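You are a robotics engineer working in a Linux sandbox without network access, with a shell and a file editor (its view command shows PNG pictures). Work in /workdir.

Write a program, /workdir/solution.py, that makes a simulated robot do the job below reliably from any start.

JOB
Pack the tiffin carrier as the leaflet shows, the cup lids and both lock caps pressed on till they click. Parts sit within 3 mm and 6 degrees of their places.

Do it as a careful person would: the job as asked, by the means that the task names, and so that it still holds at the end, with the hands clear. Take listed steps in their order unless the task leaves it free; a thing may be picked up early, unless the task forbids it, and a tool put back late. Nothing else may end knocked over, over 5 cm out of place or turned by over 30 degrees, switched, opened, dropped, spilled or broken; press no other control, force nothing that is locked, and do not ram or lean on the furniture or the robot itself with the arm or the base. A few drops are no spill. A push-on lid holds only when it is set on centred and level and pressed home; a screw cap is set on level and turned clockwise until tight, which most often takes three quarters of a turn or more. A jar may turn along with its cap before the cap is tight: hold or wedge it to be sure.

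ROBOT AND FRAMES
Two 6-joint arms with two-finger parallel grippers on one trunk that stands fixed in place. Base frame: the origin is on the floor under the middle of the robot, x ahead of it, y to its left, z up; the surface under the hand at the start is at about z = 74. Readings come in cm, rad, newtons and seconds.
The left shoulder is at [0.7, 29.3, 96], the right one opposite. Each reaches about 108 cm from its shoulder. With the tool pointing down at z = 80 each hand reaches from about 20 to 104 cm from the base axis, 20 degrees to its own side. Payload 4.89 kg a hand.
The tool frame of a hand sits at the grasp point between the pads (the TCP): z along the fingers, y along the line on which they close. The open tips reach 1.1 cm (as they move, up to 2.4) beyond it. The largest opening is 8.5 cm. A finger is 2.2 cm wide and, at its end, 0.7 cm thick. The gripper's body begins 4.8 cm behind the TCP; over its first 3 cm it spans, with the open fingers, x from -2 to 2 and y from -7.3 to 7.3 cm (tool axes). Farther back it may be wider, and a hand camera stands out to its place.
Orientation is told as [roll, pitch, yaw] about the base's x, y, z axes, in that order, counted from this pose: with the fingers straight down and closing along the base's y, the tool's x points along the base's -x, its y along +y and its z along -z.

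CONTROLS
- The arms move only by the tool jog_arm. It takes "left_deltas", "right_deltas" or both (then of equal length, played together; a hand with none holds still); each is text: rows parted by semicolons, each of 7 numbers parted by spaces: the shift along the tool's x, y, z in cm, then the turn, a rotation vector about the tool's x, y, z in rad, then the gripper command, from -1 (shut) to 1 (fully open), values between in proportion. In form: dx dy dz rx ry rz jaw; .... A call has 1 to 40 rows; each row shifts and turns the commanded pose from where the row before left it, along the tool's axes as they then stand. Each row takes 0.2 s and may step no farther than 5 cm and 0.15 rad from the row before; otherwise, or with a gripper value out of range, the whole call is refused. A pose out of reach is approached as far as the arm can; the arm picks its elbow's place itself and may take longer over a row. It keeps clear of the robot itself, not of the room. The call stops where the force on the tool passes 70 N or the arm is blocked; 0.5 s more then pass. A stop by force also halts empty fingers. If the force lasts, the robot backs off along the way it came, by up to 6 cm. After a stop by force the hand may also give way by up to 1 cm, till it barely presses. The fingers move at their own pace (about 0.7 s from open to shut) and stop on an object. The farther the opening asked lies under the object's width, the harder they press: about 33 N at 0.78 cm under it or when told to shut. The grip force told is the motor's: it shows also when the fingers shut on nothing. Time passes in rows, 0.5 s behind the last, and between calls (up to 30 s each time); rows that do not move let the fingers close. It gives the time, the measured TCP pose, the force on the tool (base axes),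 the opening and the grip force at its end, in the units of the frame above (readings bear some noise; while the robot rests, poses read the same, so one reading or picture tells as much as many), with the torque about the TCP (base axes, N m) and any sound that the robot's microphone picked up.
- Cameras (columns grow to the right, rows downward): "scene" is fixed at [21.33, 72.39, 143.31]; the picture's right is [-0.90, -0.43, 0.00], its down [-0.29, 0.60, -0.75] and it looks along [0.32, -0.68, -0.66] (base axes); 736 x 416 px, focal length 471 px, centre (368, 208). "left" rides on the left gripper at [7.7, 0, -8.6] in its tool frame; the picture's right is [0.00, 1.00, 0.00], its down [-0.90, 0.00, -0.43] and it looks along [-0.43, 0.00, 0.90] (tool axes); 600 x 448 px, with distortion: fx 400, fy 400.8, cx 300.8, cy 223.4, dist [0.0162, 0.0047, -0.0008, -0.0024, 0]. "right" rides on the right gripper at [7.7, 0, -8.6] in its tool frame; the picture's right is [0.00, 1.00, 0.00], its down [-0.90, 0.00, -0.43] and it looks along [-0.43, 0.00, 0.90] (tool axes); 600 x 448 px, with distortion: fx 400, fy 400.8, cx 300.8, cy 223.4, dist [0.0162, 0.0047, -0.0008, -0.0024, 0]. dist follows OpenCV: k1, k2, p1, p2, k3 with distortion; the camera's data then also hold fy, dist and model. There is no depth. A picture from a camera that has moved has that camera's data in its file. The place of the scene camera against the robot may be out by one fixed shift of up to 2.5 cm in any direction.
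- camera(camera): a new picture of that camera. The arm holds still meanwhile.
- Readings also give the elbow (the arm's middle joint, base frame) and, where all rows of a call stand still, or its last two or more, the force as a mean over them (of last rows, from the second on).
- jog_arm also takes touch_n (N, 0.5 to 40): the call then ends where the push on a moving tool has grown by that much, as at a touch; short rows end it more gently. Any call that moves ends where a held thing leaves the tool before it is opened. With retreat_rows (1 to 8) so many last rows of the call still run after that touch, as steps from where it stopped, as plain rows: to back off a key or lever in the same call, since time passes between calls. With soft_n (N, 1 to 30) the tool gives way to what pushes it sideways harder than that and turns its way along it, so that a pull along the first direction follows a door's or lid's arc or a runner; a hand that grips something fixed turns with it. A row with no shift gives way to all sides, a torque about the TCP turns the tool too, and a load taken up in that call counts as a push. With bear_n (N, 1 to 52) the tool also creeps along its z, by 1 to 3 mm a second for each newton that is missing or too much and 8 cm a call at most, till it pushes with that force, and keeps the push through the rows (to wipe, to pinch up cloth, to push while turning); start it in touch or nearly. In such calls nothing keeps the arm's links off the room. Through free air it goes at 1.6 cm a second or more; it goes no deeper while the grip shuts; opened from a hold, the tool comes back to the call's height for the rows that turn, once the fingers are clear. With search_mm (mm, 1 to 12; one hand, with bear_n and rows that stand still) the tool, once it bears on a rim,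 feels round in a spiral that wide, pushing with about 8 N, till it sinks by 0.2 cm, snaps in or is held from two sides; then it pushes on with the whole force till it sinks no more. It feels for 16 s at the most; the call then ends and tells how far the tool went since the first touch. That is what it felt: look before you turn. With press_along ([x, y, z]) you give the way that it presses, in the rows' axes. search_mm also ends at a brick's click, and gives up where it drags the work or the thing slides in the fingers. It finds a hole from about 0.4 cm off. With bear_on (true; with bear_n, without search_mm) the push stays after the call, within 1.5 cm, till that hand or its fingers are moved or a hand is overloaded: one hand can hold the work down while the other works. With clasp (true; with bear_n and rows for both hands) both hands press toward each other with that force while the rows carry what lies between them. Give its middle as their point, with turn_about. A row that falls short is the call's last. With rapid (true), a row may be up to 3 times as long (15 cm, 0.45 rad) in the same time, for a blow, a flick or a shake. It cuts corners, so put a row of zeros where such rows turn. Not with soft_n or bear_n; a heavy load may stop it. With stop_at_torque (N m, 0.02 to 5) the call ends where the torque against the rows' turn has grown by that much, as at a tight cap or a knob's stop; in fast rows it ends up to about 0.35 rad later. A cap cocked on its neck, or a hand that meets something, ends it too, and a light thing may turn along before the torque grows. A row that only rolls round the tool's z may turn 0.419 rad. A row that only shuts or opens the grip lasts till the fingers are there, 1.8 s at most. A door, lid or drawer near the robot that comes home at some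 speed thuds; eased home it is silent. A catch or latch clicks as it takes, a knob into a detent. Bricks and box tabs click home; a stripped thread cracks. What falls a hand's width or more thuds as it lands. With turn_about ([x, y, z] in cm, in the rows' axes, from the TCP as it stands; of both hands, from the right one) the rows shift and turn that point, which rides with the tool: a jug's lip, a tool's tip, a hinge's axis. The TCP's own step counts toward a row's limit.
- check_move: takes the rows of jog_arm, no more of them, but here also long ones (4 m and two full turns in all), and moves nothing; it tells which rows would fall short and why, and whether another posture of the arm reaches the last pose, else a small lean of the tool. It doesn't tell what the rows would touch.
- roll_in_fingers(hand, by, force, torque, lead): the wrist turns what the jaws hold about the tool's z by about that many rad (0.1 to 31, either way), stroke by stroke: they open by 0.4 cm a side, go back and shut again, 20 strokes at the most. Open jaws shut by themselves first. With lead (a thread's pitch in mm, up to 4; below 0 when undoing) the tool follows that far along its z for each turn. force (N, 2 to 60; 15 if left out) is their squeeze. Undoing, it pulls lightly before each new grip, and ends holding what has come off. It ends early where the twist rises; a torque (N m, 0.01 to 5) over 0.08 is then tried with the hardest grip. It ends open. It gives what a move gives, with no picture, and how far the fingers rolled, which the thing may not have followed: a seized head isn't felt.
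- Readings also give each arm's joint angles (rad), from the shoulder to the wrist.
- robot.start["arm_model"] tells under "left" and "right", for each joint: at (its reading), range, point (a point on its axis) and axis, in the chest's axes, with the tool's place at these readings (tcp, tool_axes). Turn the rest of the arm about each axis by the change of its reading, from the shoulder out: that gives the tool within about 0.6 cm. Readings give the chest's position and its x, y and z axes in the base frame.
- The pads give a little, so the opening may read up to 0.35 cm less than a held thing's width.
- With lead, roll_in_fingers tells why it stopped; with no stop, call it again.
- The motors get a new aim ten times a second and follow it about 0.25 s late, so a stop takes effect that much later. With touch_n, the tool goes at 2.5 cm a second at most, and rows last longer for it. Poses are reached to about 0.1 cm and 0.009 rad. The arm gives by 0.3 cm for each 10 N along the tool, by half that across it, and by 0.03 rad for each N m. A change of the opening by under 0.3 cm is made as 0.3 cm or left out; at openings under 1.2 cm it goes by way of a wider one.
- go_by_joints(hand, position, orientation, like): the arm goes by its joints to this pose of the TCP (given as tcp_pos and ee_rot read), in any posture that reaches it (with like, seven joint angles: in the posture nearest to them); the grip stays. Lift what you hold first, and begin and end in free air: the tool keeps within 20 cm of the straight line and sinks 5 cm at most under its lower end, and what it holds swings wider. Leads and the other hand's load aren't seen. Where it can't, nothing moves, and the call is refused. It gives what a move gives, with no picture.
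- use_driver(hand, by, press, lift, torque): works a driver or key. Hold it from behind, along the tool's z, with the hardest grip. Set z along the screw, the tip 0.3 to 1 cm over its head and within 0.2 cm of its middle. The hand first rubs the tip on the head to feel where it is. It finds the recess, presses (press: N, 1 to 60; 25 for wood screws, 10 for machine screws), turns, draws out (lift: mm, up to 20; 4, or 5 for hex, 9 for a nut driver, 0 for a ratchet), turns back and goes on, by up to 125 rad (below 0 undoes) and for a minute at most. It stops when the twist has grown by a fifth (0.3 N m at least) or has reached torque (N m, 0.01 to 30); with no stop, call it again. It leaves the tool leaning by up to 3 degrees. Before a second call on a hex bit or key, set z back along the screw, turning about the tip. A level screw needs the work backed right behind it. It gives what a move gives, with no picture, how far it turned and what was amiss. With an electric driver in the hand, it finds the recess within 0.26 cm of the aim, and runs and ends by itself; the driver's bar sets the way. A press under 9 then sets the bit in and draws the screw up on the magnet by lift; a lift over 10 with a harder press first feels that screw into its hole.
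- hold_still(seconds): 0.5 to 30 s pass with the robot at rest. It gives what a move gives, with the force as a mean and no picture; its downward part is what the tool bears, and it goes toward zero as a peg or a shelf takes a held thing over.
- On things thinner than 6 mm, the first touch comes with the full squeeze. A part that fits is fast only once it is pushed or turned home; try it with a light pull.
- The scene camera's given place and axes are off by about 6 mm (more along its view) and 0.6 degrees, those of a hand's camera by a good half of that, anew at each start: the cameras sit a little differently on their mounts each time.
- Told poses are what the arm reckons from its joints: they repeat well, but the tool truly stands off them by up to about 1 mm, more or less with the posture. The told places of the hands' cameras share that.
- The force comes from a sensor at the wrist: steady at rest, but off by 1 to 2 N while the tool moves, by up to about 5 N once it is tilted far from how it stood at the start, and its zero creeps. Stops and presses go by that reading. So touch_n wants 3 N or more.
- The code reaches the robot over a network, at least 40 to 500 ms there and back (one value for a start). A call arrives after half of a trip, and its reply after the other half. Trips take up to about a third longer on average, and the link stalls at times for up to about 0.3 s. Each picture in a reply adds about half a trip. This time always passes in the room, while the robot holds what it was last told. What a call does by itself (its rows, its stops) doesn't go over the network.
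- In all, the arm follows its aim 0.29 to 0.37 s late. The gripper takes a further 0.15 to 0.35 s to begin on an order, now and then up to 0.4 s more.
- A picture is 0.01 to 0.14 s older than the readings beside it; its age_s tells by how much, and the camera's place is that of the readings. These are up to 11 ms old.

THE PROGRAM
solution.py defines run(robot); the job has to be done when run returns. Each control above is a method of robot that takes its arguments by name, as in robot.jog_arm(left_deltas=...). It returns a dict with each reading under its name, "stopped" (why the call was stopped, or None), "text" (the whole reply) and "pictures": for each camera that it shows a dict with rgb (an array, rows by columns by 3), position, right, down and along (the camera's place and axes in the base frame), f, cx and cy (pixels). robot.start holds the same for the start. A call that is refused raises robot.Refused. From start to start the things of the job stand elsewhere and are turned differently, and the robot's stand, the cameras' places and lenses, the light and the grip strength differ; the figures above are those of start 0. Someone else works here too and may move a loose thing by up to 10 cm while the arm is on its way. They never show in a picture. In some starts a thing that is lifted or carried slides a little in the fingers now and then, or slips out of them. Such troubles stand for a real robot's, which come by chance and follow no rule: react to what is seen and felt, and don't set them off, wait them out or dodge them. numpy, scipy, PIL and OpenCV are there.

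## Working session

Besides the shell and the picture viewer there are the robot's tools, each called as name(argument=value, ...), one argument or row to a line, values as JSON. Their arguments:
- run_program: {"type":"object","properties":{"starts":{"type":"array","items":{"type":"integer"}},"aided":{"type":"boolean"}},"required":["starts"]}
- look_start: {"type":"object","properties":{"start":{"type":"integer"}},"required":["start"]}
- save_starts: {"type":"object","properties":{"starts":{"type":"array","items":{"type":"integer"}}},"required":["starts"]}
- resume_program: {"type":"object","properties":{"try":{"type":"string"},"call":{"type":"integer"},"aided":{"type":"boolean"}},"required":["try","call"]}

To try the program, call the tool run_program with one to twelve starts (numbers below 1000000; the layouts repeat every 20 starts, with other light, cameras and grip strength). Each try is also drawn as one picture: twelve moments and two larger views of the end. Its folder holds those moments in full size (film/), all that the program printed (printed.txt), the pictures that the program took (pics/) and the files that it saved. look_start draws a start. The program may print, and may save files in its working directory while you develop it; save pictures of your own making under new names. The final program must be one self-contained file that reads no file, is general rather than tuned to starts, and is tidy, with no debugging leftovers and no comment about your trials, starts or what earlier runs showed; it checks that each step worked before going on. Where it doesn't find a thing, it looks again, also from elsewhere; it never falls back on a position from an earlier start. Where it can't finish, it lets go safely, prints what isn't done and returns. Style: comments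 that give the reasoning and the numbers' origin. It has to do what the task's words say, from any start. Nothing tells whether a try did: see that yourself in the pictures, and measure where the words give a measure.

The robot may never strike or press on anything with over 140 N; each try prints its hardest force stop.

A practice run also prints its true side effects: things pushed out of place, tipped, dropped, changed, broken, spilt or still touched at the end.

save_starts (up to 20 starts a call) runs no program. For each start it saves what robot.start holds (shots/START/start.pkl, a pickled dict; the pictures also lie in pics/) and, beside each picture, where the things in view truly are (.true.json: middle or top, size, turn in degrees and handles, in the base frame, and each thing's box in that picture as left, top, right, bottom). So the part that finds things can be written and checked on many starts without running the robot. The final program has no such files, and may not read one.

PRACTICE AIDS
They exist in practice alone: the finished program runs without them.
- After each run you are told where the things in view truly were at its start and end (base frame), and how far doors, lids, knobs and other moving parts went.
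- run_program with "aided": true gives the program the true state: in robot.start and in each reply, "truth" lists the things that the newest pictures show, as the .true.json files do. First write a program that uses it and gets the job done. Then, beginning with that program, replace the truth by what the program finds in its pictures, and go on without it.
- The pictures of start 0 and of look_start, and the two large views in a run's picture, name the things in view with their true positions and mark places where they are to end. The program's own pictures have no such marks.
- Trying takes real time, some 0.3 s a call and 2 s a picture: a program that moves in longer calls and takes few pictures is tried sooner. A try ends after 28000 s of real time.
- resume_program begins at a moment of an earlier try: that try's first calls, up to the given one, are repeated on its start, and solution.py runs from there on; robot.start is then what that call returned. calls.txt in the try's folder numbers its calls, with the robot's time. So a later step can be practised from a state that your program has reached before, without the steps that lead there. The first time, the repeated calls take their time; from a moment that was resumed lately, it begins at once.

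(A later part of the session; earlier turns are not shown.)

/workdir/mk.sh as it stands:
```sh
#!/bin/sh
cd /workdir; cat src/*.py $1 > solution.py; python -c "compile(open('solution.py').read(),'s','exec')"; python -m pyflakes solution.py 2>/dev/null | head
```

```bash
cd /workdir && cat src/50_room* src/60_bench*
```

```text
# ---------------------------------------------------------------------------- keeping clear

# The hand behind its fingers, as boxes in the tool frame with 4 mm to spare: linkage, base,
# camera, and the plug box opposite the camera.
HAND_BOXES = np.array([(-2, 2, -7.3, 7.3, -11, -4.8), (-3.9, 3.9, -4.2, 4.2, -18, -7.8),
                       (3.5, 9.6, -1.6, 1.6, -13, -7), (-5.9, -3, -1.8, 1.8, -13, -8.8)]) + (-0.4, 0.4) * 3
LINK_RADIUS = 6.0


class Part:
    def __init__(self, kind, place):
        self.kind, self.pose = kind, place
        self.seat = None  # once it is packed: its pose in the carrier's frame

    @property
    def middle(self):
        return moved(self.pose, self.kind.middle)

    @property
    def shell(self):
        return moved(self.pose, self.kind.shell)


def raised(frame, by):
    return shift(z=by) @ frame


def backed(tool, by):
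    """The tool drawn back as nearly straight up as keeps its fingers on both sides of a part.

    Fingers that lean by over 40 degrees may reach in under something, so they also draw back along themselves.
    """
    closing, fingers = tool[:3, 1], tool[:3, 2]
    return shift(*(by * unit((0, 0, 1) - closing * closing[2] - fingers * (fingers[2] > -0.77)))) @ tool


class Room:
    """What one arm has to keep clear of, at one opening and with or without a load."""

    def __init__(self, side, board, things, opening, load=None, hold=None):
        self.side, self.to_board = side, inverse(board.pose)
        self.points = np.vstack([thing.shell for thing in (board, *things)])
        self.tall = self.points[self.points[:, 2] > BOARD + 7]
        self.boxes = np.vstack([finger_boxes(opening), HAND_BOXES])
        corners = np.vstack([box_corners(box) for box in self.boxes])
        self.corners = np.vstack([corners, corners * (1, -1, 1)])
        self.hold = hold if load else None
        if load is not None:
            self.load_box = np.c_[load.kind.shell.min(0), load.kind.shell.max(0)]
            self.load_box[2, 0] = 0
            self.corners = np.vstack([self.corners, moved(hold, load.kind.body[::3])])

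    def gap(self, tool, links):
        """The least distance from hand, load, wrist and forearm to anything; below 0 they overlap."""
        corners = moved(tool, self.corners)
        over_board = (abs(moved(self.to_board, corners)[:, :2]) < np.divide(Board.size, 2)).all(1)
        gaps = [3.0, (corners[:, 2] - np.where(over_board, BOARD, TABLE)).min(), links[:, 2].min() - LINK_RADIUS - BOARD]
        near = self.points[((self.points > corners.min(0) - 3) & (self.points < corners.max(0) + 3)).all(1)]
        if len(near):
            local = moved(inverse(tool), near).T
            local[1] = abs(local[1])  # the hand is the same on both sides
            gaps.append(np.maximum(self.boxes.T[0::2, :, None] - local[:, None],
                                   local[:, None] - self.boxes.T[1::2, :, None]).max(0).min())
            if self.hold is not None:
                local = moved(inverse(tool @ self.hold), near)
                gaps.append(np.maximum(self.load_box[:, 0] - local, local - self.load_box[:, 1]).max(1).min())
        tall = self.tall[self.tall[:, 2] > links[:, 2].min() - LINK_RADIUS - 3]
        if len(tall):
            gaps.append(length(tall[:, None] - links, axis=2).min() - LINK_RADIUS)
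        return min(gaps)

    def gaps(self, tools):
        return np.array([self.gap(tool, links) for tool, links in zip(tools, posture(self.side, tools)[3])])

    def strain(self, tool, rise, way=raised):
        """The cost of coming down to a pose from `rise` above it; infinite where that can't be."""
        if tool[2, 2] > -0.35:
            return math.inf
        column = np.array([way(tool, by) for by in np.linspace(0, rise, 1 + math.ceil(rise / 2))])
        if not reachable(self.side, column).all():
            return math.inf
        span, roll, _, links = posture(self.side, column)
        gap = math.inf
        for step, step_links in zip(column, links):
            gap = min(gap, self.gap(step, step_links))
            if gap < 0.03:
                return math.inf
        return 6 * max(0, 0.5 - gap) + max(0, span.max() - 77) / 2 + abs(roll[0]) / 4

    def lifted(self, tool, height, longest=80.6):
        """The pose at no less than this height, drawn in toward the shoulder till the arm's span is short enough."""
        tool = raised(tool, max(0, height - tool[2, 3]))
        for _ in range(30):
            span, _, bearing, _ = posture(self.side, tool[None])
            if span[0] < longest:
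                break
            tool = shift(-math.cos(bearing[0]), -math.sin(bearing[0])) @ tool
        return tool

    def route(self, start, goal, ceiling):
        """Waypoints up, over and down: the best trade between a short way and a wide berth, or None."""
        ends = np.array([start, goal])
        end_gaps, longest = self.gaps(ends) - 0.15, max(80.7, posture(self.side, ends)[0][0] + 0.1)
        lowest = max(start[2, 3], goal[2, 3])
        if gap_between(start, goal) > 6:
            lowest = max(lowest, *(ceiling + tool[2, 3] - moved(tool, self.corners)[:, 2].min() for tool in ends))
        routes = [[goal]] if min(start[2, 3], goal[2, 3]) >= lowest - 3 or gap_between(start, goal) <= 6 else []
        for height in np.arange(lowest, max(lowest + 8, 114), 3.5):
            up, down = self.lifted(start, height), self.lifted(goal, height)
            routes.append([up, down, goal])
            # A leaning tool stretches the arm as it spins, so it may have to do that nearer to the shoulder.
            routes += [[up, self.lifted(up, 0, span), self.lifted(down, 0, span), down, goal] for span in (76, 70, 62)]
        best, best_cost = None, math.inf
        for waypoints in routes:
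            tools = np.vstack([glide(self.side, a, b, 1.5) for a, b in zip([start] + waypoints, waypoints)])
            if len(tools) >= best_cost or not reachable(self.side, tools[len(tools) > 3 and 3:], longest).all():
                continue
            # It keeps 1 cm off everything, except near the plumb line of an end that has less room.
            steps = np.diff(np.vstack([[start], tools]), axis=0)
            gain = 0.05 * np.cumsum(length(steps[:, :2, 3], axis=1) + 10 * length(steps[:, :3, :3], axis=(1, 2)))
            needed = np.minimum(1.0, np.minimum(end_gaps[0] + gain, end_gaps[1] + gain[-1] - gain))
            gaps = self.gaps(tools)
            cost = len(tools) + 10 * (np.maximum(0, 2 - gaps) ** 2).sum()
            if (gaps > needed).all() and cost < best_cost:
                best, best_cost = waypoints, cost
        return best

# ---------------------------------------------------------------------------- knowing where things are

class Carrier(Kind):
    """The frame with all that is packed so far, as one model made of what shows on top."""

    name, distance = "carrier", 29
    least_shown = 0.12  # a load hides most of it

    def __init__(self, packed):
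        top = [part for part in packed if part.kind.threaded or part.kind is FRAME][-1]
        self.height = 2 * moved(top.seat, top.kind.middle)[2]
        self.whole, self.pieces = [top], np.zeros((0, 7))
        lids = [part for part in packed if part.kind in (COVER, HANDLE)]
        if lids or top is not packed[-1]:  # the tier's floor, or its rim too, is covered
            tier = [part for part in packed if part.kind in TIERS][-1]
            self.whole = lids
            # In the shadow of a held tier the navy rim stands out only by its colour.
            rim = edge(Tier.rim[:, :3], WARM)
            if top.kind not in (HANDLE, CAP):  # the handle's sleeves hide the eyes
                self.pieces = self.seated(tier, Tier.eyes if lids else np.vstack([rim, Tier.eyes]))

    @staticmethod
    def seated(part, edges):
        return np.c_[moved(part.seat, edges[:, :3]), edges[:, 3:6] @ part.seat[:3, :3].T, edges[:, 6]]

    def edges(self, eye):
        return np.vstack([self.pieces] + [self.seated(part, part.kind.edges(moved(inverse(part.seat), eye)))
                                          for part in self.whole])


class Bench:
    """The two arms and the map of the work place, and all the ways of looking that keep it true."""

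    def __init__(self, robot):
        self.arms = [Arm(robot, side) for side in ("left", "right")]
        self.board = Part(Board(), upright((70, 0, TABLE)))  # a stand-in until the first survey
        self.leaflet, self.pins = [], []
        self.parts, self.packed = [], []
        self.carrier_seen_by = None
        self.strays = {}  # the kinds of which one went astray, each with a height at which it may lie

    @property
    def frame(self):
        return self.packed[0]

    def loose(self, kind):
        return [part for part in self.parts if part.kind is kind and part.seat is None]

    def in_carrier(self, kind, place):
        middle = moved(place, kind.middle)
        return (length(middle[:2] - self.frame.pose[:2, 3]) < ROD_X + 1
                and middle[2] > self.frame.pose[2, 3] + 0.7 + kind.middle[2])

    def room(self, arm, opening=None, without=None):
        """What the arm meets as it is, or, with an opening, what the bare hand would meet."""
        things = [part for part in self.parts + self.leaflet + self.pins if part not in (without, arm.load)]
        if opening is None:
            return Room(arm.side, self.board, things, arm.opening, arm.load, arm.hold)
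        return Room(arm.side, self.board, things, opening)

    # ---- moving about

    def route(self, arm, goal):
        # Any loose thing may have been moved unseen, so the way leads over the tallest of them:
        # the bare frame, and later the handle.
        tallest = ROD_TOP if len(self.packed) < 2 else HANDLE.height
        return self.room(arm).route(arm.aim, goal, BOARD + tallest + 1.5)

    def park(self, arm):
        """Out of the other arm's way, high up in front of the arm's own shoulder."""
        spot = shift(40, 52 if arm.side == "left" else -52, 110) @ DOWN
        if length(arm.aim[:3, 3] - spot[:3, 3]) > 1:
            self.travel(arm, spot, alone=False)

    def travel(self, arm, goal, alone=True):
        for other in self.arms:
            if alone and other is not arm:
                self.park(other)
        route = self.route(arm, goal)
        if route is None:
            raise Setback(f"the {arm.side} hand finds no free way")
        arm.move(*route, step=3.0 if arm.load else 4.5)

    def view(self, arm, target, distance, dislike, without=None):
        """Takes a picture from the free viewpoint that is least disliked.

        dislike(direction, tool) is a cost in degrees; the direction points from the target to the eye.
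        """
        arm.opening = FULL_OPENING  # the fingers leave the picture's middle on the way
        room = self.room(arm)
        screens = np.vstack([part.shell for part in self.parts if part is not without]) - target
        screens = screens[(screens[:, 2] > 1) & (length(screens, axis=1) < distance)]
        options = []
        for yaw, pitch, extra in itertools.product(range(-180, 180, 20), (-36, -24, -12, 0, 11, 21), (0, 4, 9)):
            tool = arm.viewpoint(target, distance + extra, yaw, pitch)
            direction = unit(moved(tool, arm.mount[:3, 3]) - target)
            in_the_way = (length(np.cross(screens, direction), axis=1) < 2.5).sum() if without else 0
            swing = math.degrees(length(untwist(inverse(arm.aim) @ tool)[3:]))
            options.append((dislike(direction, tool) + 2 * extra + swing / 12 + min(in_the_way, 40), tool))
        options.sort(key=lambda option: option[0])
        tools = np.array([tool for _, tool in options])
        for tool in tools[reachable(arm.side, tools)]:
            if room.gaps(tool[None])[0] > 1.5 and self.route(arm, tool):
                self.travel(arm, tool)
                return arm.shoot()
        raise Setback(f"the {arm.side} hand finds no place to look from")

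    def view_twice(self, arm, target, distance, without=None, apart=40):
        """One picture from above and one from aside, which together give height and tilt."""
        first = self.view(arm, target, distance, lambda way, _: angle_between(way, (0, 0, 1)), without)
        second = self.view(arm, target, distance, lambda way, _: (
            abs(angle_between(way, first.eye - target) - apart) + angle_between(way, (0, 0, 1)) / 4), without)
        return [first, second]

    # ---- the whole table

    def sweep(self, yaw=0):
        """Overlapping pictures from 46 cm, by each arm of its half of the table."""
        shots = []
        for arm, sign in zip(self.arms, (1, -1)):
            arm.opening = FULL_OPENING
            for x, y, pitch in ((60, 2, 12), (60, 26, 12), (60, 50, 12), (82, 50, 0), (82, 26, 0), (82, 2, 0)):
                tool = arm.viewpoint((x, sign * y, BOARD), 46, sign * yaw, pitch)
                self.travel(arm, self.room(arm).lifted(tool, 0))
                shots.append(arm.shoot())
        return shots

    def is_taken(self, kind, place):
        """True on the leaflet, whose drawings mimic the parts, and where a known part stands."""
        for leaflet in self.leaflet:
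            behind, aside, _ = moved(inverse(leaflet.pose), place[:3, 3])
            if behind > -2.5 and abs(aside) < 22 + behind:
                return True
        if kind in self.strays:  # it may have fallen into or onto another part
            return any(length(part.middle - moved(place, kind.middle)) < 1.3 for part in self.parts)
        return any(length(part.shell[:, :2] - place[:2, 3], axis=1).min() < 1.0
                   or gap_between(part.pose, place) < min(part.kind.radius, part.kind.distance / 5)
                   for part in self.parts if part.shell[:, 2].max() > place[2, 3] + 0.3)

    def missing(self, kind):
        return kind.count - sum(part.kind is kind for part in self.parts)

    def add_missing(self, kind, shots):
        if not self.missing(kind):
            return
        lies = [(BOARD, 0)]
        if kind in self.strays:
            lies = itertools.product({BOARD, self.strays[kind]}, range(len(kind.rests)))
        found = [result for floor, way in lies for result in detect(kind, shots, self.is_taken, floor, way)]
        for _, place in sorted(found, key=lambda result: -result[0]):
            if self.missing(kind) and not (kind in self.strays and self.is_taken(kind, place)):
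                self.parts.append(Part(kind, place))

    def map_out(self, shots, kinds):
        contrast, place = find_rectangle(self.board.kind, shots, BOARD, lambda points: np.ones(len(points)))
        if contrast < 0.3:
            raise Setback("the work board was not found")
        self.board.pose = fit(self.board.kind, place, shots, spread(2, 2, 0, 0, 0, 3))[0]

        def just_behind_board(points):
            behind, aside, _ = moved(inverse(self.board.pose), points).T
            return (behind > 16) & (behind < 38) & (abs(aside) < 40)

        contrast, place = find_rectangle(Leaflet(), shots, TABLE, just_behind_board)
        self.leaflet = [Part(Leaflet(), place)] if contrast > 0.25 else []
        self.parts = []
        for kind in kinds:
            self.add_missing(kind, shots)

    def calibrate(self, arm):
        """Finds how the camera truly sits on the hand, which is some millimetres off what is told.

        A tier is seen from all sides; only the true mount lets one pose of it fit every picture.
        """
        home = np.array([70, 15 if arm.side == "left" else -15, BOARD])
        tiers = sorted((part for part in self.parts if part.kind in TIERS), key=lambda part: length(part.middle - home))
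        for tier in tiers * 2:
            shots, felt = [], []
            for yaw, pitch in ((0, 21), (0, -24), (-80, 0), (-140, 11), (80, 0), (140, 11)):
                wish = arm.viewpoint(tier.middle, 27, yaw, pitch)
                shots.append(self.view(arm, tier.middle, 27, lambda _, tool: 3 * math.degrees(
                    length(untwist(inverse(wish) @ tool)[3:]))))
                felt.append(np.array(arm.reading("tcp_pos")))
            # The told camera and the told TCP differ by the told mount and by one fixed shift.
            turned = np.vstack([np.c_[shot.tool[:3, :3], np.eye(3)] for shot in shots])
            apart = np.concatenate([shot.told[:3, 3] - tcp for shot, tcp in zip(shots, felt)])
            arm.mount[:3, 3] = np.linalg.lstsq(turned, apart, rcond=None)[0][:3]
            start = fit_any_yaw(tier.kind, fit(tier.kind, tier.pose, shots[:1], LEVEL, (30, 15, 8))[0], shots[0], LEVEL)[0]
            place, change = start, np.r_[np.zeros(6), untwist(arm.correction)]
            for reach in (24, 16, 12, 8, 5, 3, 2, 2):
                matches = [Match(shot, tier.kind, place, reach) for shot in shots]
                levers = np.vstack([np.c_[m.levers(start), -m.levers(m.shot.camera)] for m in matches])
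                change += robust_step(matches, levers, reach, np.r_[FREE, spread(0.5, 0.5, 0.5, 0.5, 0.5, 0.5)], change)
                place, arm.correction = start @ twist(change[:6]), twist(change[6:])
            if min(agreement([Match(shot, tier.kind, place, 3)]) for shot in shots) > 0.5:
                return
            arm.correction = np.eye(4)
        raise Setback(f"the {arm.side} camera could not be calibrated")

    def survey(self):
        shots = self.sweep()
        self.map_out(shots, (*TIERS, FRAME, COVER))
        for arm in self.arms[::-1]:
            self.calibrate(arm)
        self.map_out(shots, (*TIERS, FRAME, COVER, LID, CUP, ROTI, VADAI, HANDLE, CAP))
        for kind in KINDS:
            self.search(kind)
        self.packed = self.loose(FRAME)
        self.frame.seat = np.eye(4)
        self.set_carrier(FRAME.levelled(self.frame.pose))

    def search(self, kind, arm=None, near=None):
        """Looks for the parts of a kind that are not on the map: near a point, then all over from three sides."""
        if near is not None:
            self.add_missing(kind, self.view_twice(arm, near, kind.distance + 16, apart=25))
        for yaw in (-50, 50, 0):
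            if self.missing(kind):
                shots = self.sweep(yaw)
                for other in KINDS:
                    self.add_missing(other, shots)
        if self.missing(kind):
            raise Setback(f"a {kind.name} is nowhere to be seen")

    # ---- single parts

    def measure(self, part, shots):
        """The pose of a part from close pictures, or None where it isn't there."""
        kind, reaches = part.kind, (24, 14, 8, 5, 3, 2)
        place, score = fit(kind, part.pose, shots, FREE, reaches)
        if score < 0.85:  # a part that is tipped or turned can mislead a fit that starts from the old pose
            middle, yaw = moved(place, kind.middle), kind.rest_of(place)[1]
            guesses = [place, *tipped(kind, kind.levelled(place))] + [
                fit_any_yaw(kind, guess, shots[0], LEVEL)[0] for way in range(len(kind.rests))
                for guess in (kind.centred(way, middle, yaw), kind.resting(way, (*middle[:2], BOARD), yaw))]
            place, score = best_fit(kind, guesses, shots, FREE, len(guesses), reaches[1:])
        flat, flat_score = fit(kind, kind.levelled(place), shots, spread(1, 1, 1, 0, 0, 10), (5, 3, 2))
        if flat_score > score - 0.07:
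            place, score = flat, flat_score
        return place if score > 0.58 else None

    def find(self, arm, part):
        """Brings a loose part's pose up to date and gives the pictures. If it is gone, it is searched for."""
        kind = part.kind
        for farther in (0, 4):
            shots = self.view_twice(arm, part.middle, kind.distance + farther, part)
            place = self.measure(part, shots)
            if place is not None:
                break
        else:
            self.parts.remove(part)
            self.strays[kind] = part.middle[2] - kind.middle[2] if self.in_carrier(kind, part.pose) else BOARD
            self.search(kind, arm, part.middle)
            raise Setback(f"the {kind.name} was not where it was expected")
        part.pose = place
        if kind is LID and abs(place[2, 2]) > 0.7 and shows_hollow(place, shots[0]) != (place[2, 2] < 0):
            part.pose = fit(LID, place @ LID.resting(2), shots, spread(0.2, 0.2, 0.2, 1, 1, 0), (3, 2))[0]
        if kind is CAP and place[2, 0] < 0.7:
            self.face_cap(arm, part, shots)
        return shots

    def face_cap(self, arm, cap, shots):
        """Tells a lying cap's ends apart by the dark bore, as its outline hardly does."""
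        axis = cap.pose[:3, 0]
        shot = self.view(arm, cap.middle, 14, lambda way, _: 2 * min(
            angle_between(way, (0, 0, 0.9) + sign * axis) for sign in (-1, 1)), cap)
        toward = cap.pose @ turn("z", 180 if np.dot(shot.eye - cap.middle, axis) > 0 else 0)
        end = fit(CAP, toward, [shot], spread(0.3, 0.3, 0.1, 0, 0, 3), (14, 8, 5, 3))[0] @ CAP.lying
        bore, face = (sample(shot.colours, shot.project(moved(end, lathe(rings, count=12))))[:, 2]
                      for rings in ([(0.08, 0), (0.16, 0), (0.24, 0)], [(0.62, 0)]))
        # The bore has a fifth of the brass's brightness at most, the closed end about as much.
        cap.pose = toward if np.percentile(bore, 25) < 0.45 * np.median(face) else toward @ turn("z", 180)
        place = self.measure(cap, shots)
        if place is None or place[:3, 0] @ cap.pose[:3, 0] < 0.9:
            raise Setback("the lock cap's ends could not be told apart")
        cap.pose = place

    # ---- the carrier

    def set_carrier(self, place):
        for part in self.packed:
            part.pose = place @ part.seat

    def fit_carrier(self, shots, doubt, reaches=(12, 8, 5, 3, 2)):
        """Updates the carrier's pose where the pictures bear it out. Gives their agreement."""
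        place, score = fit(Carrier(self.packed), self.frame.pose, shots, doubt, reaches)
        if score > 0.58:
            self.set_carrier(place)
        return score

    def find_carrier(self, arm):
        """Measures the carrier with the arm that will load it, as the two arms differ by up to 2 mm."""
        carrier = Carrier(self.packed)
        for distance in (carrier.distance, carrier.distance + 12, carrier.distance):
            shots = self.view_twice(arm, moved(self.frame.pose, carrier.middle), distance)
            if self.fit_carrier(shots, spread(3, 3, 0.5, 0, 0, 20), (24, 14, 8, 5, 3, 2)) > 0.58:
                self.carrier_seen_by = arm
                return
            # It may have been moved by up to 10 cm.
            guesses = [shift(x, y) @ self.frame.pose for x, y in itertools.product(range(-12, 13, 2), repeat=2)]
            place = best_fit(carrier, guesses, shots[:1], LEVEL, 12, (16, 12, 8, 5))[0]
            place, score = fit_any_yaw(carrier, place, shots[0], LEVEL)
            if score > 0.58:  # of the two ways round, take the one that keeps the filled seats filled
                self.set_carrier(place @ turn("z", 0 if place[:3, 0] @ self.frame.pose[:3, 0] > 0 else 180))
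        raise Setback("the carrier was not found")
```

```bash
cd /workdir && cat src/70_job*
```

```text
# ---------------------------------------------------------------------------- the job

# The leaflet's steps after the frame, in its order, with each part's place in the frame's axes.
# The frame's plate is 1.3 high, each tier adds 4.7 and has a floor of 0.5.
STEPS = (
    (GREEN_TIER, [shift(z=1.3)]),
    (CUP, [shift(x, y, 1.8) for x, y in CUP_SEATS]),
    (LID, [shift(x, y, 3.8) for x, y in CUP_SEATS]),
    (CREAM_TIER, [shift(z=6.0)]),
    (ROTI, [shift(0, y, 6.5) for y in (-2.5, 2.5)]),
    (PINK_TIER, [shift(z=10.7)]),
    (VADAI, [shift(x, y, 11.2) for x, y in VADAI_SEATS]),
    (COVER, [shift(z=15.3)]),
    (HANDLE, [shift(z=15.3)]),
    (CAP, [shift(x, 0, 17.6) @ inverse(CAP.lying) for x in (-ROD_X, ROD_X)]),
)

Stance = collections.namedtuple("Stance", "cost tool opening")
Plan = collections.namedtuple("Plan", "cost arm part grasp pick put key")
NO_STANCE = Stance(math.inf, None, None)


class Packer(Bench):

    def __init__(self, robot):
        super().__init__(robot)
        self.failures = collections.Counter()  # by a plan's key, so that a new try goes about it differently

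    # ---- planning

    def rise(self, kind, place):
        """How far a part has to go straight up from a place before it is free to travel."""
        if not self.in_carrier(kind, place):
            return 5.0
        return max(5.0, self.frame.pose[2, 3] + ROD_TOP + 0.7 - moved(place, kind.shell)[:, 2].min())

    def stances(self, arm, part, place):
        """For each of the kind's grasps, the best way to hold the part at a place."""
        kind, rise = part.kind, self.rise(part.kind, place)
        room = functools.lru_cache(None)(lambda opening: self.room(arm, opening, part))
        stances = []
        for grasp in kind.grasps():
            best = NO_STANCE
            for tool in (place @ spin @ grasp.tool for spin in kind.spins()):
                # Shut, the hand goes straight up or down; level pads bear the weight best.
                shut = room(grasp.width).strain(tool, rise) / 2 + 5 * abs(tool[2, 1])
                for play in (kind.play, 0.45, 0.25):
                    cost, opening = shut + 6 * max(0, 0.6 - play), grasp.width + 2 * play
                    if cost < best.cost:
                        cost += room(opening).strain(tool, rise, backed)
                    if cost < best.cost:
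                        best = Stance(cost, tool, opening)
            stances.append(best)
        return stances

    def combine(self, arm, part, picks, puts):
        return min((Plan(grasp.cost + pick.cost + put.cost + 1.5 * self.failures[arm, part, number],
                         arm, part, grasp, pick, put, (arm, part, number))
                    for number, (grasp, pick, put) in enumerate(zip(part.kind.grasps(), picks, puts))),
                   key=lambda plan: plan.cost)

    def plan(self, arms, parts, goal):
        """The cheapest way for one of the arms to carry one of the parts straight to the goal."""
        plans = []
        for arm in arms:
            puts = self.stances(arm, parts[0], raised(goal, parts[0].kind.drop))
            plans += [self.combine(arm, part, self.stances(arm, part, part.pose), puts) for part in parts]
        return min(plans, key=lambda plan: plan.cost + (plan.arm is not self.carrier_seen_by))

    def free_places(self, part, way):
        """Places on the board with room for the part, lying in this way, and the fingers; those both arms reach first."""
        kind = part.kind
        half = np.divide(Board.size, 2) - kind.radius - 0.5
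        spots = moved(self.board.pose, [(x, y, 1.0) for x in np.arange(-half[0], half[0], 3)
                                        for y in np.arange(-half[1], half[1], 3)])
        others = np.vstack([other.shell for other in self.parts + self.pins if other is not part])[:, :2]
        for spot in sorted(spots, key=lambda spot: length(spot[:2] - (55, 0))):
            for yaw in range(0, 360 if way % 2 or kind is CAP else kind.spin, 45):
                place = kind.resting(way, spot, yaw)
                if length(others[:, None] - moved(place, kind.shell[::3])[:, :2], axis=2).min() > 2.5:
                    yield place

    def plan_relay(self, part, goal):
        """A carry to a free place on the board, from where the part can go to the goal or be righted further."""
        kind, best, best_cost = part.kind, None, math.inf
        now = kind.rest_of(part.pose)[0]
        picks = [self.stances(arm, part, part.pose) for arm in self.arms]
        puts = [self.stances(arm, part, raised(goal, kind.drop)) for arm in self.arms]
        for way in sorted({max(now - 1, 0), now}):
            for tried, place in zip(range(32), self.free_places(part, way)):
                there = [self.stances(arm, part, place) for arm in self.arms]
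                onward = puts if way == 0 else [self.stances(arm, part, kind.resting(
                    way - 1, (*place[:2, 3], BOARD), kind.rest_of(place)[1])) for arm in self.arms]
                first, second = (min(map(self.combine, self.arms, [part] * 2, *ends), key=lambda plan: plan.cost)
                                 for ends in ((picks, there), (there, onward)))
                cost = first.cost - first.grasp.cost + second.cost - second.grasp.cost
                if cost < best_cost:
                    best, best_cost = first, cost
                if best_cost < 7 + tried / 2:
                    break
            if best:
                return best
        raise Setback(f"no hand can bring the {kind.name} to its place")

    # ---- picking and placing

    def pick(self, plan):
        arm, part, kind = plan.arm, plan.part, plan.part.kind
        hold, rise = inverse(plan.grasp.tool), self.rise(kind, part.pose)
        arm.grip(plan.pick.opening)
        self.travel(arm, backed(plan.pick.tool, rise))
        if rise > 5:
            arm.move(backed(plan.pick.tool, 5), step=2.0)
        # A last look: from here the hand only goes straight down, so little of the arm's error is left.
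        place, score = fit(kind, plan.pick.tool @ hold, [arm.shoot()], spread(0.3, 0.3, 0, 0, 0, 2))
        if score < 0.55:
            raise Setback(f"the {kind.name} is no longer under the hand")
        part.pose, tool = place, place @ plan.grasp.tool
        arm.move(backed(tool, 4.5), step=1.0)
        try:
            if arm.feel_to(tool) > 0.3:
                raise Setback(f"the fingers met something on their way to the {kind.name}")
            if not arm.close_on(kind, plan.grasp.width):
                raise Setback(f"the fingers did not get hold of the {kind.name}")
        except Setback:
            self.let_go(arm, plan.pick.opening, rise)
            raise
        arm.load, arm.hold = part, hold
        if kind is HANDLE and not self.pins:
            self.pins = [Part(Pins(), place)]
        arm.move(raised(tool, rise), step=1.0)
        if kind.soft:  # so light a grip may have left it behind unfelt
            self.check_hold(arm)

    def let_go(self, arm, opening, rise):
        if arm.load:
            arm.load.pose, arm.load = arm.aim @ arm.hold, None
        arm.grip(opening)
        arm.follow(arm.path_to(backed(arm.aim, 3), 0.6))
        arm.move(backed(arm.aim, rise - 3), step=2.0)

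    def check_hold(self, arm):
        """Sees how the part sits in the fingers, where it may have slid. Gives the picture."""
        shot, kind = arm.shoot(), arm.load.kind
        pads = upright(moved(shot.tool, (0, moved(arm.hold, kind.middle)[1], tip_reach(arm.width) - 0.8)),
                       yaw_of(shot.tool @ turn("z", 90)) - 90)

        def slid(slack):
            guesses = [raised(pads @ turn("y", swing) @ inverse(pads) @ shot.tool @ arm.hold, -down)
                       for down in (0, 0.5, 1.0) for swing in {-slack[4], 0, slack[4]}]
            return best_fit(kind, guesses, [shot], spread(*slack), 3, (24, 14, 8, 5, 3, 2), pads)

        # One picture tells a tilt only to some degrees, and a like part behind can mimic one,
        # so a tilt has to fit well and clearly better than none.
        place, score = slid(np.multiply(kind.slack, (1, 1, 1, 0, 0, 1)))
        tilted, tilted_score = slid(kind.slack)
        if tilted_score > max(score + 0.1, 0.7):
            place, score = tilted, tilted_score
        if score < 0.35:
            if arm.holds(kind):
                raise Setback(f"the {kind.name} is not seen in the fingers")
            raise Slipped(f"the {kind.name} is not in the fingers")
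        arm.hold = inverse(shot.tool) @ place
        shot.hide(moved(place, kind.body))
        return shot

    def hover(self, arm, seat, rise):
        """Holds the load straight over a seat in the carrier, by what the pictures there show of both."""
        for _ in range(3):
            tool = raised(self.frame.pose @ seat @ inverse(arm.hold), rise)
            self.travel(arm, tool) if gap_between(tool, arm.aim) > 3 else arm.move(tool, step=1.5)
            shot = self.check_hold(arm)
            # A carrier that is elsewhere gives under 0.4. The cover may hide it altogether, and
            # then its place as measured before the pick has to do.
            if (self.fit_carrier([shot], spread(0.15, 0.15, 0, 0, 0, 0.7)) < 0.42
                    and Match(shot, Carrier(self.packed), self.frame.pose, 3).enough_shown):
                raise Setback("the carrier is not seen under the hand")
            off = untwist(inverse(arm.aim) @ raised(self.frame.pose @ seat @ inverse(arm.hold), rise))
            if length(off[:3]) < 0.4 and length(off[3:]) < 0.06:
                return

    def put_in(self, plan):
        arm, kind = plan.arm, plan.part.kind
        seat = inverse(self.frame.pose) @ plan.put.tool @ inverse(plan.grasp.tool)
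        high = self.rise(kind, self.frame.pose @ seat)
        low = high if kind.threaded else min(high, 5.5)
        if low < high:
            self.hover(arm, seat, high)
        # A cup has only 1.1 mm of play in its ring; where it meets the ring, it is tried all round.
        for nudge in [(0, 0, 0)] * 2 + list(circle(0.3 if kind.threaded else 0.15, count=6)[[0, 3, 1, 4, 2, 5]]):
            self.hover(arm, seat, low)
            tool = shift(*nudge) @ self.frame.pose @ seat @ inverse(arm.hold)
            arm.move(raised(tool, low - 0.1), step=1.0)
            if self.lower(arm, tool, seat):
                self.let_go(arm, plan.put.opening, high)
                return
            arm.move(raised(tool, low), step=0.7)
        raise Setback(f"the {kind.name} does not go into its place")

    @staticmethod
    def lower(arm, tool, seat):
        """Takes the load down to its seat. False where something stops it on the way."""
        kind = arm.load.kind
        deeper = 0.0 if kind.drop else 0.3  # what is set down by touch is aimed a little into its seat
        if kind.eye is None:
            # A ring stops a cup 7 mm too high, a rim a lid 10 mm. An unpressed lid rests up to 5 mm high.
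            return arm.feel_to(raised(tool, -deeper)) < (0.38 if kind.drop else deeper + 0.56)
        # Slowly over the rods' pointed tips. Once 3 mm of them are in, a firmer push lets them guide it.
        left = arm.feel_to(raised(tool, ROD_TOP - 0.9 - moved(seat, kind.eye)[2]))
        if kind is CAP and 0 < left < 0.85:
            # The narrow bore catches on the tip when it is 1 mm off. Stirred by as much, it slides on.
            arm.bear([shift(*point) @ arm.aim for point in 2 * list(circle(0.1, count=8))], 6, (0, 0, -1))
            arm.ease_off(0.3)
            return arm.aim[2, 3] < tool[2, 3] + 0.55
        return left < 0.65 and arm.feel_to(raised(tool, -deeper), 6.0) < deeper + 0.75

    def put_down(self, arm, place, opening):
        """Sets the load down by touch at a pose of it on the board, or where it was taken."""
        rise = self.rise(arm.load.kind, place)
        self.travel(arm, raised(place @ inverse(arm.hold), rise))
        try:
            self.check_hold(arm)
        except Slipped:
            raise
        except Setback:
            pass  # set down by touch, it comes to no harm wherever it is in the fingers
        tool = place @ inverse(arm.hold)
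        arm.move(raised(tool, rise - 0.1), step=1.0)
        arm.feel_to(raised(tool, -0.15 if arm.load.kind.soft else -0.3))
        self.let_go(arm, opening, rise)

    def unload(self, arm, opening):
        """Frees the hand: back where the load was taken, else at a free place, else straight down."""
        room = self.room(arm, opening, arm.load)
        places = self.free_places(arm.load, arm.load.kind.rest_of(arm.load.pose)[0])
        elsewhere = (place for place in itertools.islice(places, 60) if room.strain(place @ inverse(arm.hold), 5) < 5)
        for place in itertools.chain([arm.load.pose], itertools.islice(elsewhere, 3)):
            try:
                return self.put_down(arm, place, opening)
            except Slipped:
                raise
            except Setback:
                if not arm.load:
                    raise
        height = moved(arm.aim @ arm.hold, arm.load.kind.body)[:, 2].min() - TABLE
        arm.feel_to(raised(arm.aim, -height))
        self.let_go(arm, opening, max(5, height))

    def carry(self, plan):
        arm, part = plan.arm, plan.part
        goal = plan.put.tool @ inverse(plan.grasp.tool)
        try:
            try:
                self.pick(plan)
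                if self.in_carrier(part.kind, goal):
                    self.put_in(plan)
                else:
                    self.put_down(arm, goal, plan.put.opening)
            except Setback as trouble:
                self.failures[plan.key] += 1
                if arm.load and not isinstance(trouble, Slipped):
                    self.unload(arm, plan.pick.opening)
                raise
        except Slipped:
            place = part.kind.levelled(arm.aim @ arm.hold)
            floor = goal[2, 3] - part.kind.drop if self.in_carrier(part.kind, place) else BOARD
            self.let_go(arm, plan.grasp.width + 0.5, max(5, BOARD + ROD_TOP + 3 - arm.aim[2, 3]))
            part.pose = raised(place, floor - place[2, 3])
            self.find(arm, part)  # before anything else, or a hand might run into it
            raise

    # ---- checking and pressing

    def goal(self, kind, seat):
        """Where a part belongs. A lid belongs on its cup as that really stands."""
        goal = self.frame.pose @ seat
        if kind is LID:
            cup = min((part for part in self.packed if part.kind is CUP), key=lambda cup: gap_between(cup.pose, goal))
            goal[:2, 3] = cup.pose[:2, 3]
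        return goal

    def sits(self, part, seat):
        """Whether a part, as last measured, is at its place: within 3 mm and 6 degrees, less a margin."""
        kind, goal = part.kind, self.goal(part.kind, seat)
        off = part.middle - moved(goal, kind.middle)
        swing = min(math.degrees(length(untwist(inverse(goal @ spin) @ part.pose)[3:])) for spin in kind.spins())
        if kind is CAP:  # till it is pressed, it may lean on its rod by twice as much
            swing = angle_between(part.pose[:3, 0], goal[:3, 0]) / 2
        elif kind.spin < 180:
            swing = angle_between(part.pose[:3, 2], goal[:3, 2])
        # The rods themselves hold what is threaded on them, and the frame may have given a little.
        return length(off[:2]) < (0.5 if kind.threaded else 0.28) and abs(off[2]) < 0.4 and swing < 5

    def check(self, arm, part, seat):
        shots = self.find(arm, part)
        if not self.in_carrier(part.kind, part.pose):
            return False
        if not part.kind.threaded:
            self.fit_carrier(shots, spread(0.3, 0.3, 0.3, 0, 0, 2))
        return self.sits(part, seat)

    def press_stance(self, arm, part, top, opening, rise):
        room, best = self.room(arm, opening, part), NO_STANCE
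        for yaw, lean in itertools.product(range(0, 360, 15), range(-24, 25, 6)):
            tool = shift(*top) @ turn("z", yaw) @ edge_pinch((0, 0, 0), opening, lean)
            cost = abs(lean) / 4 + 3 * (lean != 0)  # flat fingertips keep it level
            if cost < best.cost:
                cost += room.strain(tool, rise)
            if cost < best.cost:
                best = Stance(cost, tool, opening)
        return best

    def press(self, arm, part):
        """Presses a lid or a cap with the fingertips, harder and harder, till it clicks."""
        if part.kind is LID:
            top, opening, rise, push = part.middle + (0, 0, 0.8), 2.0, self.rise(LID, part.pose), np.array([0, 0, -1.0])
        else:  # the rods stand outside the frame's foot, so the push aims inward or it would tip the frame
            top, opening, rise = part.middle + (0, 0, 1.05), 0.0, 2.0
            push = unit((0, 0, -1) + 0.15 * unit((self.frame.pose[:3, 3] - top) * (1, 1, 0)))
        stances = {other: self.press_stance(other, part, top, opening, rise) for other in self.arms}
        arm = min(stances, key=lambda other: stances[other].cost + 2 * (other is not arm) + self.failures[other, part])
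        self.failures[arm, part] += 1
        tool = stances[arm].tool
        if tool is None:
            raise Setback(f"no hand can press on the {part.kind.name}")
        arm.grip(opening)
        self.travel(arm, raised(tool, rise))
        arm.move(raised(tool, 1.2), step=1.5)
        arm.clicked = False
        if 0 < arm.feel_to(raised(tool, -0.6)) < 1.1:
            # Under a fingertip's edge a cap cocks on its rod. Rocked by 2.5 mm, it passes through level.
            touch, sideways = arm.aim, tool[:3, 0] * (1, 1, 0) * 0.25 * (abs(tool[2, 0]) > 0.05)
            rocking = [shift(*sideways * math.sin(angle)) @ touch for angle in np.linspace(0, 2 * math.pi, 17)]
            for force, rows in itertools.product((14, 24, 34, 43, 52), ([touch] * 6, rocking)):
                if not arm.clicked and (rows is not rocking or sideways.any()):
                    arm.bear(rows, force, push)
        arm.move(raised(tool, 3.5), step=0.7)  # the arm has given by up to 2.5 cm
        arm.shoot()
        arm.move(raised(tool, rise), step=2.0)
        if not arm.clicked:
            raise Setback(f"the {part.kind.name} did not click")

    # ---- the steps

    def attempt(self, kind, seat):
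        """One try at filling a seat. False where it only brought the part within reach."""
        self.search(kind)
        # A part that lies amiss in the carrier is in the way of any other.
        parts = [part for part in self.loose(kind) if self.in_carrier(kind, part.pose)] or self.loose(kind)
        cost, arm, part, *_ = self.plan(self.arms, parts, self.goal(kind, seat))
        if cost > TOO_HARD:  # perhaps only by the rough pose, so the nearer arm takes a close look
            arm = self.arms[int(part.pose[1, 3] < 0)]
        elif self.carrier_seen_by is not arm:
            self.find_carrier(arm)
        if not self.check(arm, part, seat):
            goal = self.goal(kind, seat)
            plan = self.plan([arm], [part], goal)
            if plan.cost > TOO_HARD or self.carrier_seen_by is not arm:
                if self.plan(self.arms, [part], goal).cost > TOO_HARD:
                    self.carry(self.plan_relay(part, goal))
                return False
            self.carry(plan)
            if not self.check(arm, part, seat):
                raise Setback(f"the {kind.name} does not sit right")
        if kind in (LID, CAP):
            self.press(arm, part)
        part.seat = seat if kind.threaded else inverse(self.frame.pose) @ part.pose
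        self.packed.append(part)
        if kind.threaded and kind is not CAP:
            self.set_carrier(shift(*(part.pose[:2, 3] - self.frame.pose[:2, 3])) @ self.frame.pose)
        return True

    def fill(self, kind, seat):
        for _ in range(10):
            try:
                if self.attempt(kind, seat):
                    return
            except Setback as trouble:
                print(f"Trying again: {trouble}.")
                self.carrier_seen_by = None
        raise Setback(f"the {kind.name} could not be packed")

    def stand_clear(self):
        for arm in self.arms:
            try:
                self.park(arm)
            except Setback as trouble:
                print(f"Not parked: {trouble}.")


def run(robot):
    packer = Packer(robot)
    to_do = [(kind, seat) for kind, seats in STEPS for seat in seats]
    try:
        packer.survey()
        while to_do:
            packer.fill(*to_do[0])
            to_do.pop(0)
        print("The tiffin carrier is packed.")
    except Setback as trouble:
        print(f"Giving up: {trouble}. Not packed: {', '.join(kind.name for kind, _ in to_do)}.")
    packer.stand_clear()
```

```bash
cd /workdir && cat dev/trace.py; cat lg.sh; cat tools/lib.py; cat tools/t8.py; ls runs; ls tools
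```

```text
# ---- dev tail
import pickle,time,traceback
np.set_printoptions(suppress=True,precision=2,linewidth=200)
REC=[];LOGF=open('log.txt','w');STATE=dict(n=0,t=0,truth=[])
def log(*a): print(f"[{STATE['n']} {STATE['t']:.0f}s]",*a,file=LOGF,flush=True)
class Proxy:
    def __init__(s,r): s._r=r;s.start=r.start;s.Refused=r.Refused
    def __getattr__(s,name):
        f=getattr(s._r,name)
        def g(**k):
            STATE['n']+=1;r=f(**k);STATE['t']=r.get('t',STATE['t'])
            if name=='camera': STATE['truth']=r.get('truth') or [];STATE['cam']=STATE['n']
            side='left' if 'left_deltas' in k else 'right'
            if r.get('stopped') or r.get('heard') or 'bear_n' in k: log('   jog',{a:b for a,b in k.items() if a in('touch_n','bear_n')},str(r.get('stopped'))[:90],r.get('heard'),'tcp',r.get(side+'_tcp_pos'),'F',r.get(side+'_contact_force'),'w',r.get(side+'_gripper_width'))
            return r
        return g
TN={'frame':'frame','green tier':'green','cream tier':'cream','pink tier':'pink','dhal cup':'dhal','cup lid':'lid','roti parcel':'roti','vadai':'vadai','cover':'cover','handle':'handle','lock cap':'cap'}
def terr(kind,P):
    m=moved(P,kind.middle) if kind is not FRAME else moved(P,(0,0,9.45));c=[t for t in STATE['truth'] if TN[kind.name] in t['name']]
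    if not c: return ''
    t=min(c,key=lambda t:length(m-t['centre']));return f"err{m-t['centre']} tilt {tilt_of(P):.0f}/{t['tilt']}"+(f" dyaw {(yaw_of(P)-t['yaw']+45)%90-45:.1f}" if kind.spin==180 else '')
def vec(T): v=untwist(T);return f"{v[:3]}{np.round(np.degrees(v[3:]),1)}"
_shoot=Arm.shoot
def shoot(self):
    s=_shoot(self);b=STATE['b']
    REC.append(dict(n=STATE['cam'],side=self.side,told=s.told,mount=self.mount.copy(),correction=self.correction,width=self.reading('gripper_width'),load=self.load and self.load.kind.name,hold=self.hold,truth=STATE['truth'],
      parts=[(p.kind.name,p.pose,p.seat) for p in b.parts],packed=[b.parts.index(p) for p in b.packed],where=[f.name for f in traceback.extract_stack()][-6:-1]))
    return s
Arm.shoot=shoot
def wrap(cls,name,before=None,after=None):
    f=getattr(cls,name)
    def g(self,*a,**k):
        x=before(self,*a,**k) if before else None
        try: r=f(self,*a,**k)
        except Setback as e: log('  !',name,e);raise
        if after: after(self,r,x,*a,**k)
        return r
    setattr(cls,name,g)
_agree=agreement
def agreement(m,within=1.5): STATE['score']=_agree(m,within);STATE['share']=sum(len(x.points) for x in m);return STATE['score']
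wrap(Packer,'attempt',lambda s,k,seat: log('ATTEMPT',k.name,seat[:3,3]))
wrap(Packer,'carry',lambda s,p: log(' carry',p.arm.side,f'cost {p.cost:.1f} g{p.grasp.cost:.1f} pick {p.pick.cost:.1f}/{p.pick.opening:.2f} put {p.put.cost:.1f}/{p.put.opening:.2f} lean {angle_between(p.pick.tool[:3,2],(0,0,-1)):.0f},{angle_between(p.put.tool[:3,2],(0,0,-1)):.0f}','to',(p.put.tool@inverse(p.grasp.tool))[:3,3]))
wrap(Packer,'pick',None,lambda s,r,x,p: log('  picked w',p.arm.reading('gripper_width'),'gf',p.arm.reading('gripper_force')))
wrap(Packer,'check_hold',lambda s,a:a.hold,lambda s,r,x,a: log('  hold',vec(pose(position=-(x@shift(*a.load.kind.middle))[:3,3])@a.hold@inverse(x)@pose(position=(x@shift(*a.load.kind.middle))[:3,3])),'sc %.2f'%_agree([Match(Shot0(r),a.load.kind,r.tool@a.hold,3)]),'was',terr(a.load.kind,r.tool@x),'now',terr(a.load.kind,r.tool@a.hold)))
def Shot0(s):
    import copy;c=copy.copy(s);c.load=None;return c
wrap(Packer,'fit_carrier',lambda s,*a:s.frame.pose,lambda s,r,x,*a: log('  carrier','sc %.2f n %d'%(STATE['score'],STATE['share']),'d',s.frame.pose[:3,3]-x[:3,3],'%.1f'%(yaw_of(s.frame.pose)-yaw_of(x)),terr(FRAME,s.frame.pose)))
wrap(Packer,'measure',None,lambda s,r,x,p,shots: log('  measure',p.kind.name,None if r is None else f'{moved(r,p.kind.middle)} sc {_agree([Match(q,p.kind,r,3) for q in shots]):.2f} tilt {tilt_of(r):.0f} '+terr(p.kind,r)))
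wrap(Packer,'sits',None,lambda s,r,x,p,seat: log('  sits',r,moved(inverse(s.frame.pose),p.middle)-moved(seat,p.kind.middle)))
wrap(Arm,'feel_to',None,lambda s,r,x,*a: r and log('   left %.2f'%r))
wrap(Packer,'search',lambda s,k,*a: s.missing(k) and log(' search',k.name))
wrap(Arm,'holds',None,lambda s,r,x,k: (k.soft or not r) and log('   holds',r,'asked %.2f'%s.opening,s.reading('gripper_width'),s.reading('gripper_force')))
for _n in('press','unload','put_down','find_carrier','plan_relay'): wrap(Packer,_n,lambda s,*a,_n=_n: log(' ',_n))
_init=Packer.__init__
def init(self,robot): STATE['b']=self;_init(self,robot)
Packer.__init__=init
_run=run
def run(robot):
    t0=time.time()
    try: _run(Proxy(robot))
    finally:
        b=STATE['b'];pickle.dump(dict(rec=REC,board=b.board.pose,leaflet=[l.pose for l in b.leaflet]),open('rec.pkl','wb'));log('real',round(time.time()-t0))
#!/bin/sh
# lg.sh run start from to
awk -v a=$3 -v b=$4 '{n=substr($1,2)+0} n>=a && n<=b' /workdir/runs/$1_start$2/log.txt | sed -e 's/the force on the tool changed by as much as was asked; the *c* *o*/touch /' -e "s/jog {'touch_n': 4.0} stopped in //" -e 's/ hand)//' -e 's/  */ /g' -e 's/\[ /[/g' -e 's/ \]/]/g' -e 's/ None tcp/ tcp/' -e 's/the commanded pose is now the measured one//' | cut -c1-${5:-170}
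import sys,glob,pickle,time,os
import numpy as np, cv2
np.set_printoptions(suppress=True,precision=2,linewidth=200)
for _f in sorted(glob.glob('/workdir/src/*.py')): exec(compile(open(_f).read(),_f,'exec'))
class FakeRobot:
    def __init__(s,n): s.start=pickle.load(open(f'/workdir/shots/{n%20}/start.pkl','rb'))
def mkshot(arm,picture,reply):
    arm.reply=reply;arm.aim=told_camera(picture)@inverse(arm.mount);s=Shot(picture,arm);s.rgb=picture['rgb'];return s
def survey_of(n):
    f=glob.glob(f'/workdir/runs/01[01]_start{n}/survey.pkl')[0];r=FakeRobot(n);arms={h:Arm(r,h) for h in('left','right')}
    return arms,[mkshot(arms[d['side']],d['picture'],d['reply']) for d in pickle.load(open(f,'rb'))]
def draw(shot,kind,place,S=450,reach=3,half=None,text=''):
    m=Match(shot,kind,place,reach);uv=shot.project(m.points) if len(m.points) else shot.project(moved(place,kind.body))
    c=(uv.min(0)+uv.max(0))/2;h=half or (uv.max(0)-uv.min(0)).max()/2+10;k=S/2/h
    M=np.array([[k,0,S/2-k*c[0]],[0,k,S/2-k*c[1]]]);im=cv2.warpAffine(shot.rgb[:,:,::-1],M,(S,S),flags=cv2.INTER_CUBIC)
    for p,f,o in zip(uv,m.found,m.offset): cv2.circle(im,tuple(np.round((M@[*p,1])*16).astype(int)),24,(255,255,0) if f and abs(o)<1.5 else (0,0,255),-1,cv2.LINE_AA,4)
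    cv2.putText(im,f'{text} {kind.name} {agreement([m]):.2f}',(3,14),0,.5,(0,255,255));return im
def sheet(ims,cols,out='/workdir/out/m1.png'):
    ims=list(ims)
    while len(ims)%cols: ims.append(ims[0]*0)
    cv2.imwrite(out,np.vstack([np.hstack(ims[i:i+cols]) for i in range(0,len(ims),cols)]))
TN={'frame':'frame','green tier':'green','cream tier':'cream','pink tier':'pink','dhal cup':'dhal','cup lid':'lid','roti parcel':'roti','vadai':'vadai','cover':'cover','handle':'handle','lock cap':'cap'}
_he=pickle.load(open('/workdir/out/he2.pkl','rb'));_r0=FakeRobot(0);ARMS0={h:Arm(_r0,h) for h in('left','right')}
for _h in ARMS0:
    ARMS0[_h].correction=twist(_he[_h]);ARMS0[_h].mount=pose(Rotation.from_euler('ZXY',[90,-25.52,0],degrees=True).as_matrix(),[7.71,0,-8.58])
def old(f):
    f=glob.glob(f'/workdir/runs/00*_start0/{f}.pkl')[-1];d=pickle.load(open(f,'rb'))
    h=d.get('hand') or ('left' if any(k in f for k in ('cream','green','cups','roti')) else 'right')
    return mkshot(ARMS0[h],d,d.get('reply') if 'hand' in d else {h+'_gripper_width':8.53})
def looks_of(n,run='012'):
    d=pickle.load(open(glob.glob(f'/workdir/runs/{run}_start{n}/looks.pkl')[0],'rb'));r=FakeRobot(n);arms={h:Arm(r,h) for h in('left','right')}
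    for h,(m,c) in d['arms'].items(): arms[h].mount,arms[h].correction=m,c
    K={k.name:k for k in KINDS}
    for l in d['looks']:
        l['kind']=K[l['kind']];l['truth']=[t for s in l['shots'] for t in (s['truth'] or [])];l['shots']=[mkshot(arms[s['side']],s['picture'],s['reply']) for s in l['shots']]
    return d
import json
from PIL import Image
KN={k.name:k for k in KINDS}
def recs(run,n):
    d=pickle.load(open(f'/workdir/runs/{run}_start{n}/rec.pkl','rb'))
    fs=sorted((f[:-5] for f in glob.glob(f'/workdir/runs/{run}_start{n}/pics/*.json') if 'true' not in f and not os.path.basename(f).startswith('000_')),key=lambda f:int(os.path.basename(f).split('_')[0]))
    if len(fs)!=len(d['rec']): print('pics',len(fs),'recs',len(d['rec']))
    for r,f in zip(d['rec'],fs+[None]*999): r.update(file=f,dir=f'/workdir/runs/{run}_start{n}',start=n,board=d['board'],leaflet=d['leaflet'])
    return d['rec']
def load(r):
    f=r['file'];p=json.load(open(f+'.json'));p['rgb']=np.array(Image.open(f+'.png').convert('RGB'))
    T=r['told'];p.update(position=T[:3,3],right=T[:3,0],down=T[:3,1],along=T[:3,2])
    b=Packer(FakeRobot(r['start']));a=b.arms[r['side']=='right'];a.mount,a.correction=r['mount'],r['correction'];b.board.pose=r['board'];b.leaflet=[Part(Leaflet(),l) for l in r['leaflet']]
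    for k,P,seat in r['parts']: q=Part(KN[k],P);q.seat=seat;b.parts.append(q)
    b.packed=[b.parts[i] for i in r['packed']]
    s=mkshot(a,p,{r['side']+'_gripper_width':r['width']});s.bench=b;return s
def overlay(shot,items,reach=3,text=''):
    im=shot.rgb[:,:,::-1].copy();t=text
    for kind,place in items:
        m=Match(shot,kind,place,reach);t+=f' {agreement([m]):.2f}'
        if len(m.points):
            for p,f,o in zip(shot.project(m.points),m.found,m.offset): cv2.circle(im,tuple(np.round(p*16).astype(int)),24,(255,255,0) if f and abs(o)<1.5 else (0,0,255),-1,cv2.LINE_AA,4)
    cv2.putText(im,t,(3,18),0,.6,(0,255,255),2);return im
exec(open('/workdir/tools/lib.py').read())
run,n=sys.argv[1],int(sys.argv[2]);a,b=int(sys.argv[3]),int(sys.argv[4])
ims=[]
for r in recs(run,n):
    if a<=r['n']<=b:
        s=load(r);im=s.rgb[:,:,::-1].copy();cv2.putText(im,f"{r['n']} {r['where'][-2:]}",(3,18),0,.6,(0,255,255),2);ims.append(im)
        print(r['n'],r['side'],r['width'],s.tool[:3,3],[(t['name'],np.round(t['centre'],2),t['tilt']) for t in r['truth'] if len(sys.argv)>5 and sys.argv[5] in t['name']])
sheet(ims[:9],3)
002_start0
003_start0
004_start0
005_start0
006_start0
007_start0
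008_start0
009_start0
010_start1
010_start2
010_start3
010_start4
011_start11
011_start13
011_start16
011_start17
011_start19
011_start5
011_start8
011_start9
012_start0
012_start13
012_start2
012_start3
012_start5
012_start8
013_start0
013_start1
013_start13
013_start2
013_start5
013_start8
014_start13
015_start13
016_start13
017_start13
018_start0
018_start13
018_start3
018_start8
019_start0
019_start11
019_start16
019_start3
019_start4
019_start5
019_start8
019_start9
020_start1
020_start10
020_start11
020_start12
020_start16
020_start17
020_start2
020_start3
020_start4
020_start6
020_start7
020_start8
021_start12
022_start12
023_start0
023_start1
023_start10
023_start13
023_start6
023_start9
ba.py
chk.py
colstat.py
crop.py
dump.py
e1.py
e2.py
e3.py
e4.py
e5.py
e6.py
e7.py
e8.py
explib.py
g1.py
g2.py
g3.py
g4.py
lib.py
mont.py
mosaic.py
ov.py
plan_view.py
route.py
t1.py
t10.py
t11.py
t12.py
t13.py
t14.py
t15.py
t16.py
t17.py
t18.py
t19.py
t2.py
t20.py
t21.py
t3.py
t4.py
t5.py
t6.py
t7.py
t8.py
t9.py
t_detect.py
t_map.py
t_plan.py
t_plan2.py
vis0.py
```

```bash
cd /workdir && ./mk.sh dev/trace.py && tail -3 solution.py && cp -r src bak/src_024 && du -sh runs && df -h /workdir | tail -1
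```

```text
    try: _run(Proxy(robot))
    finally:
        b=STATE['b'];pickle.dump(dict(rec=REC,board=b.board.pose,leaflet=[l.pose for l in b.leaflet]),open('rec.pkl','wb'));log('real',round(time.time()-t0))
3.5G	runs
/dev/vda        252G  4.9G   77G   7% /
```

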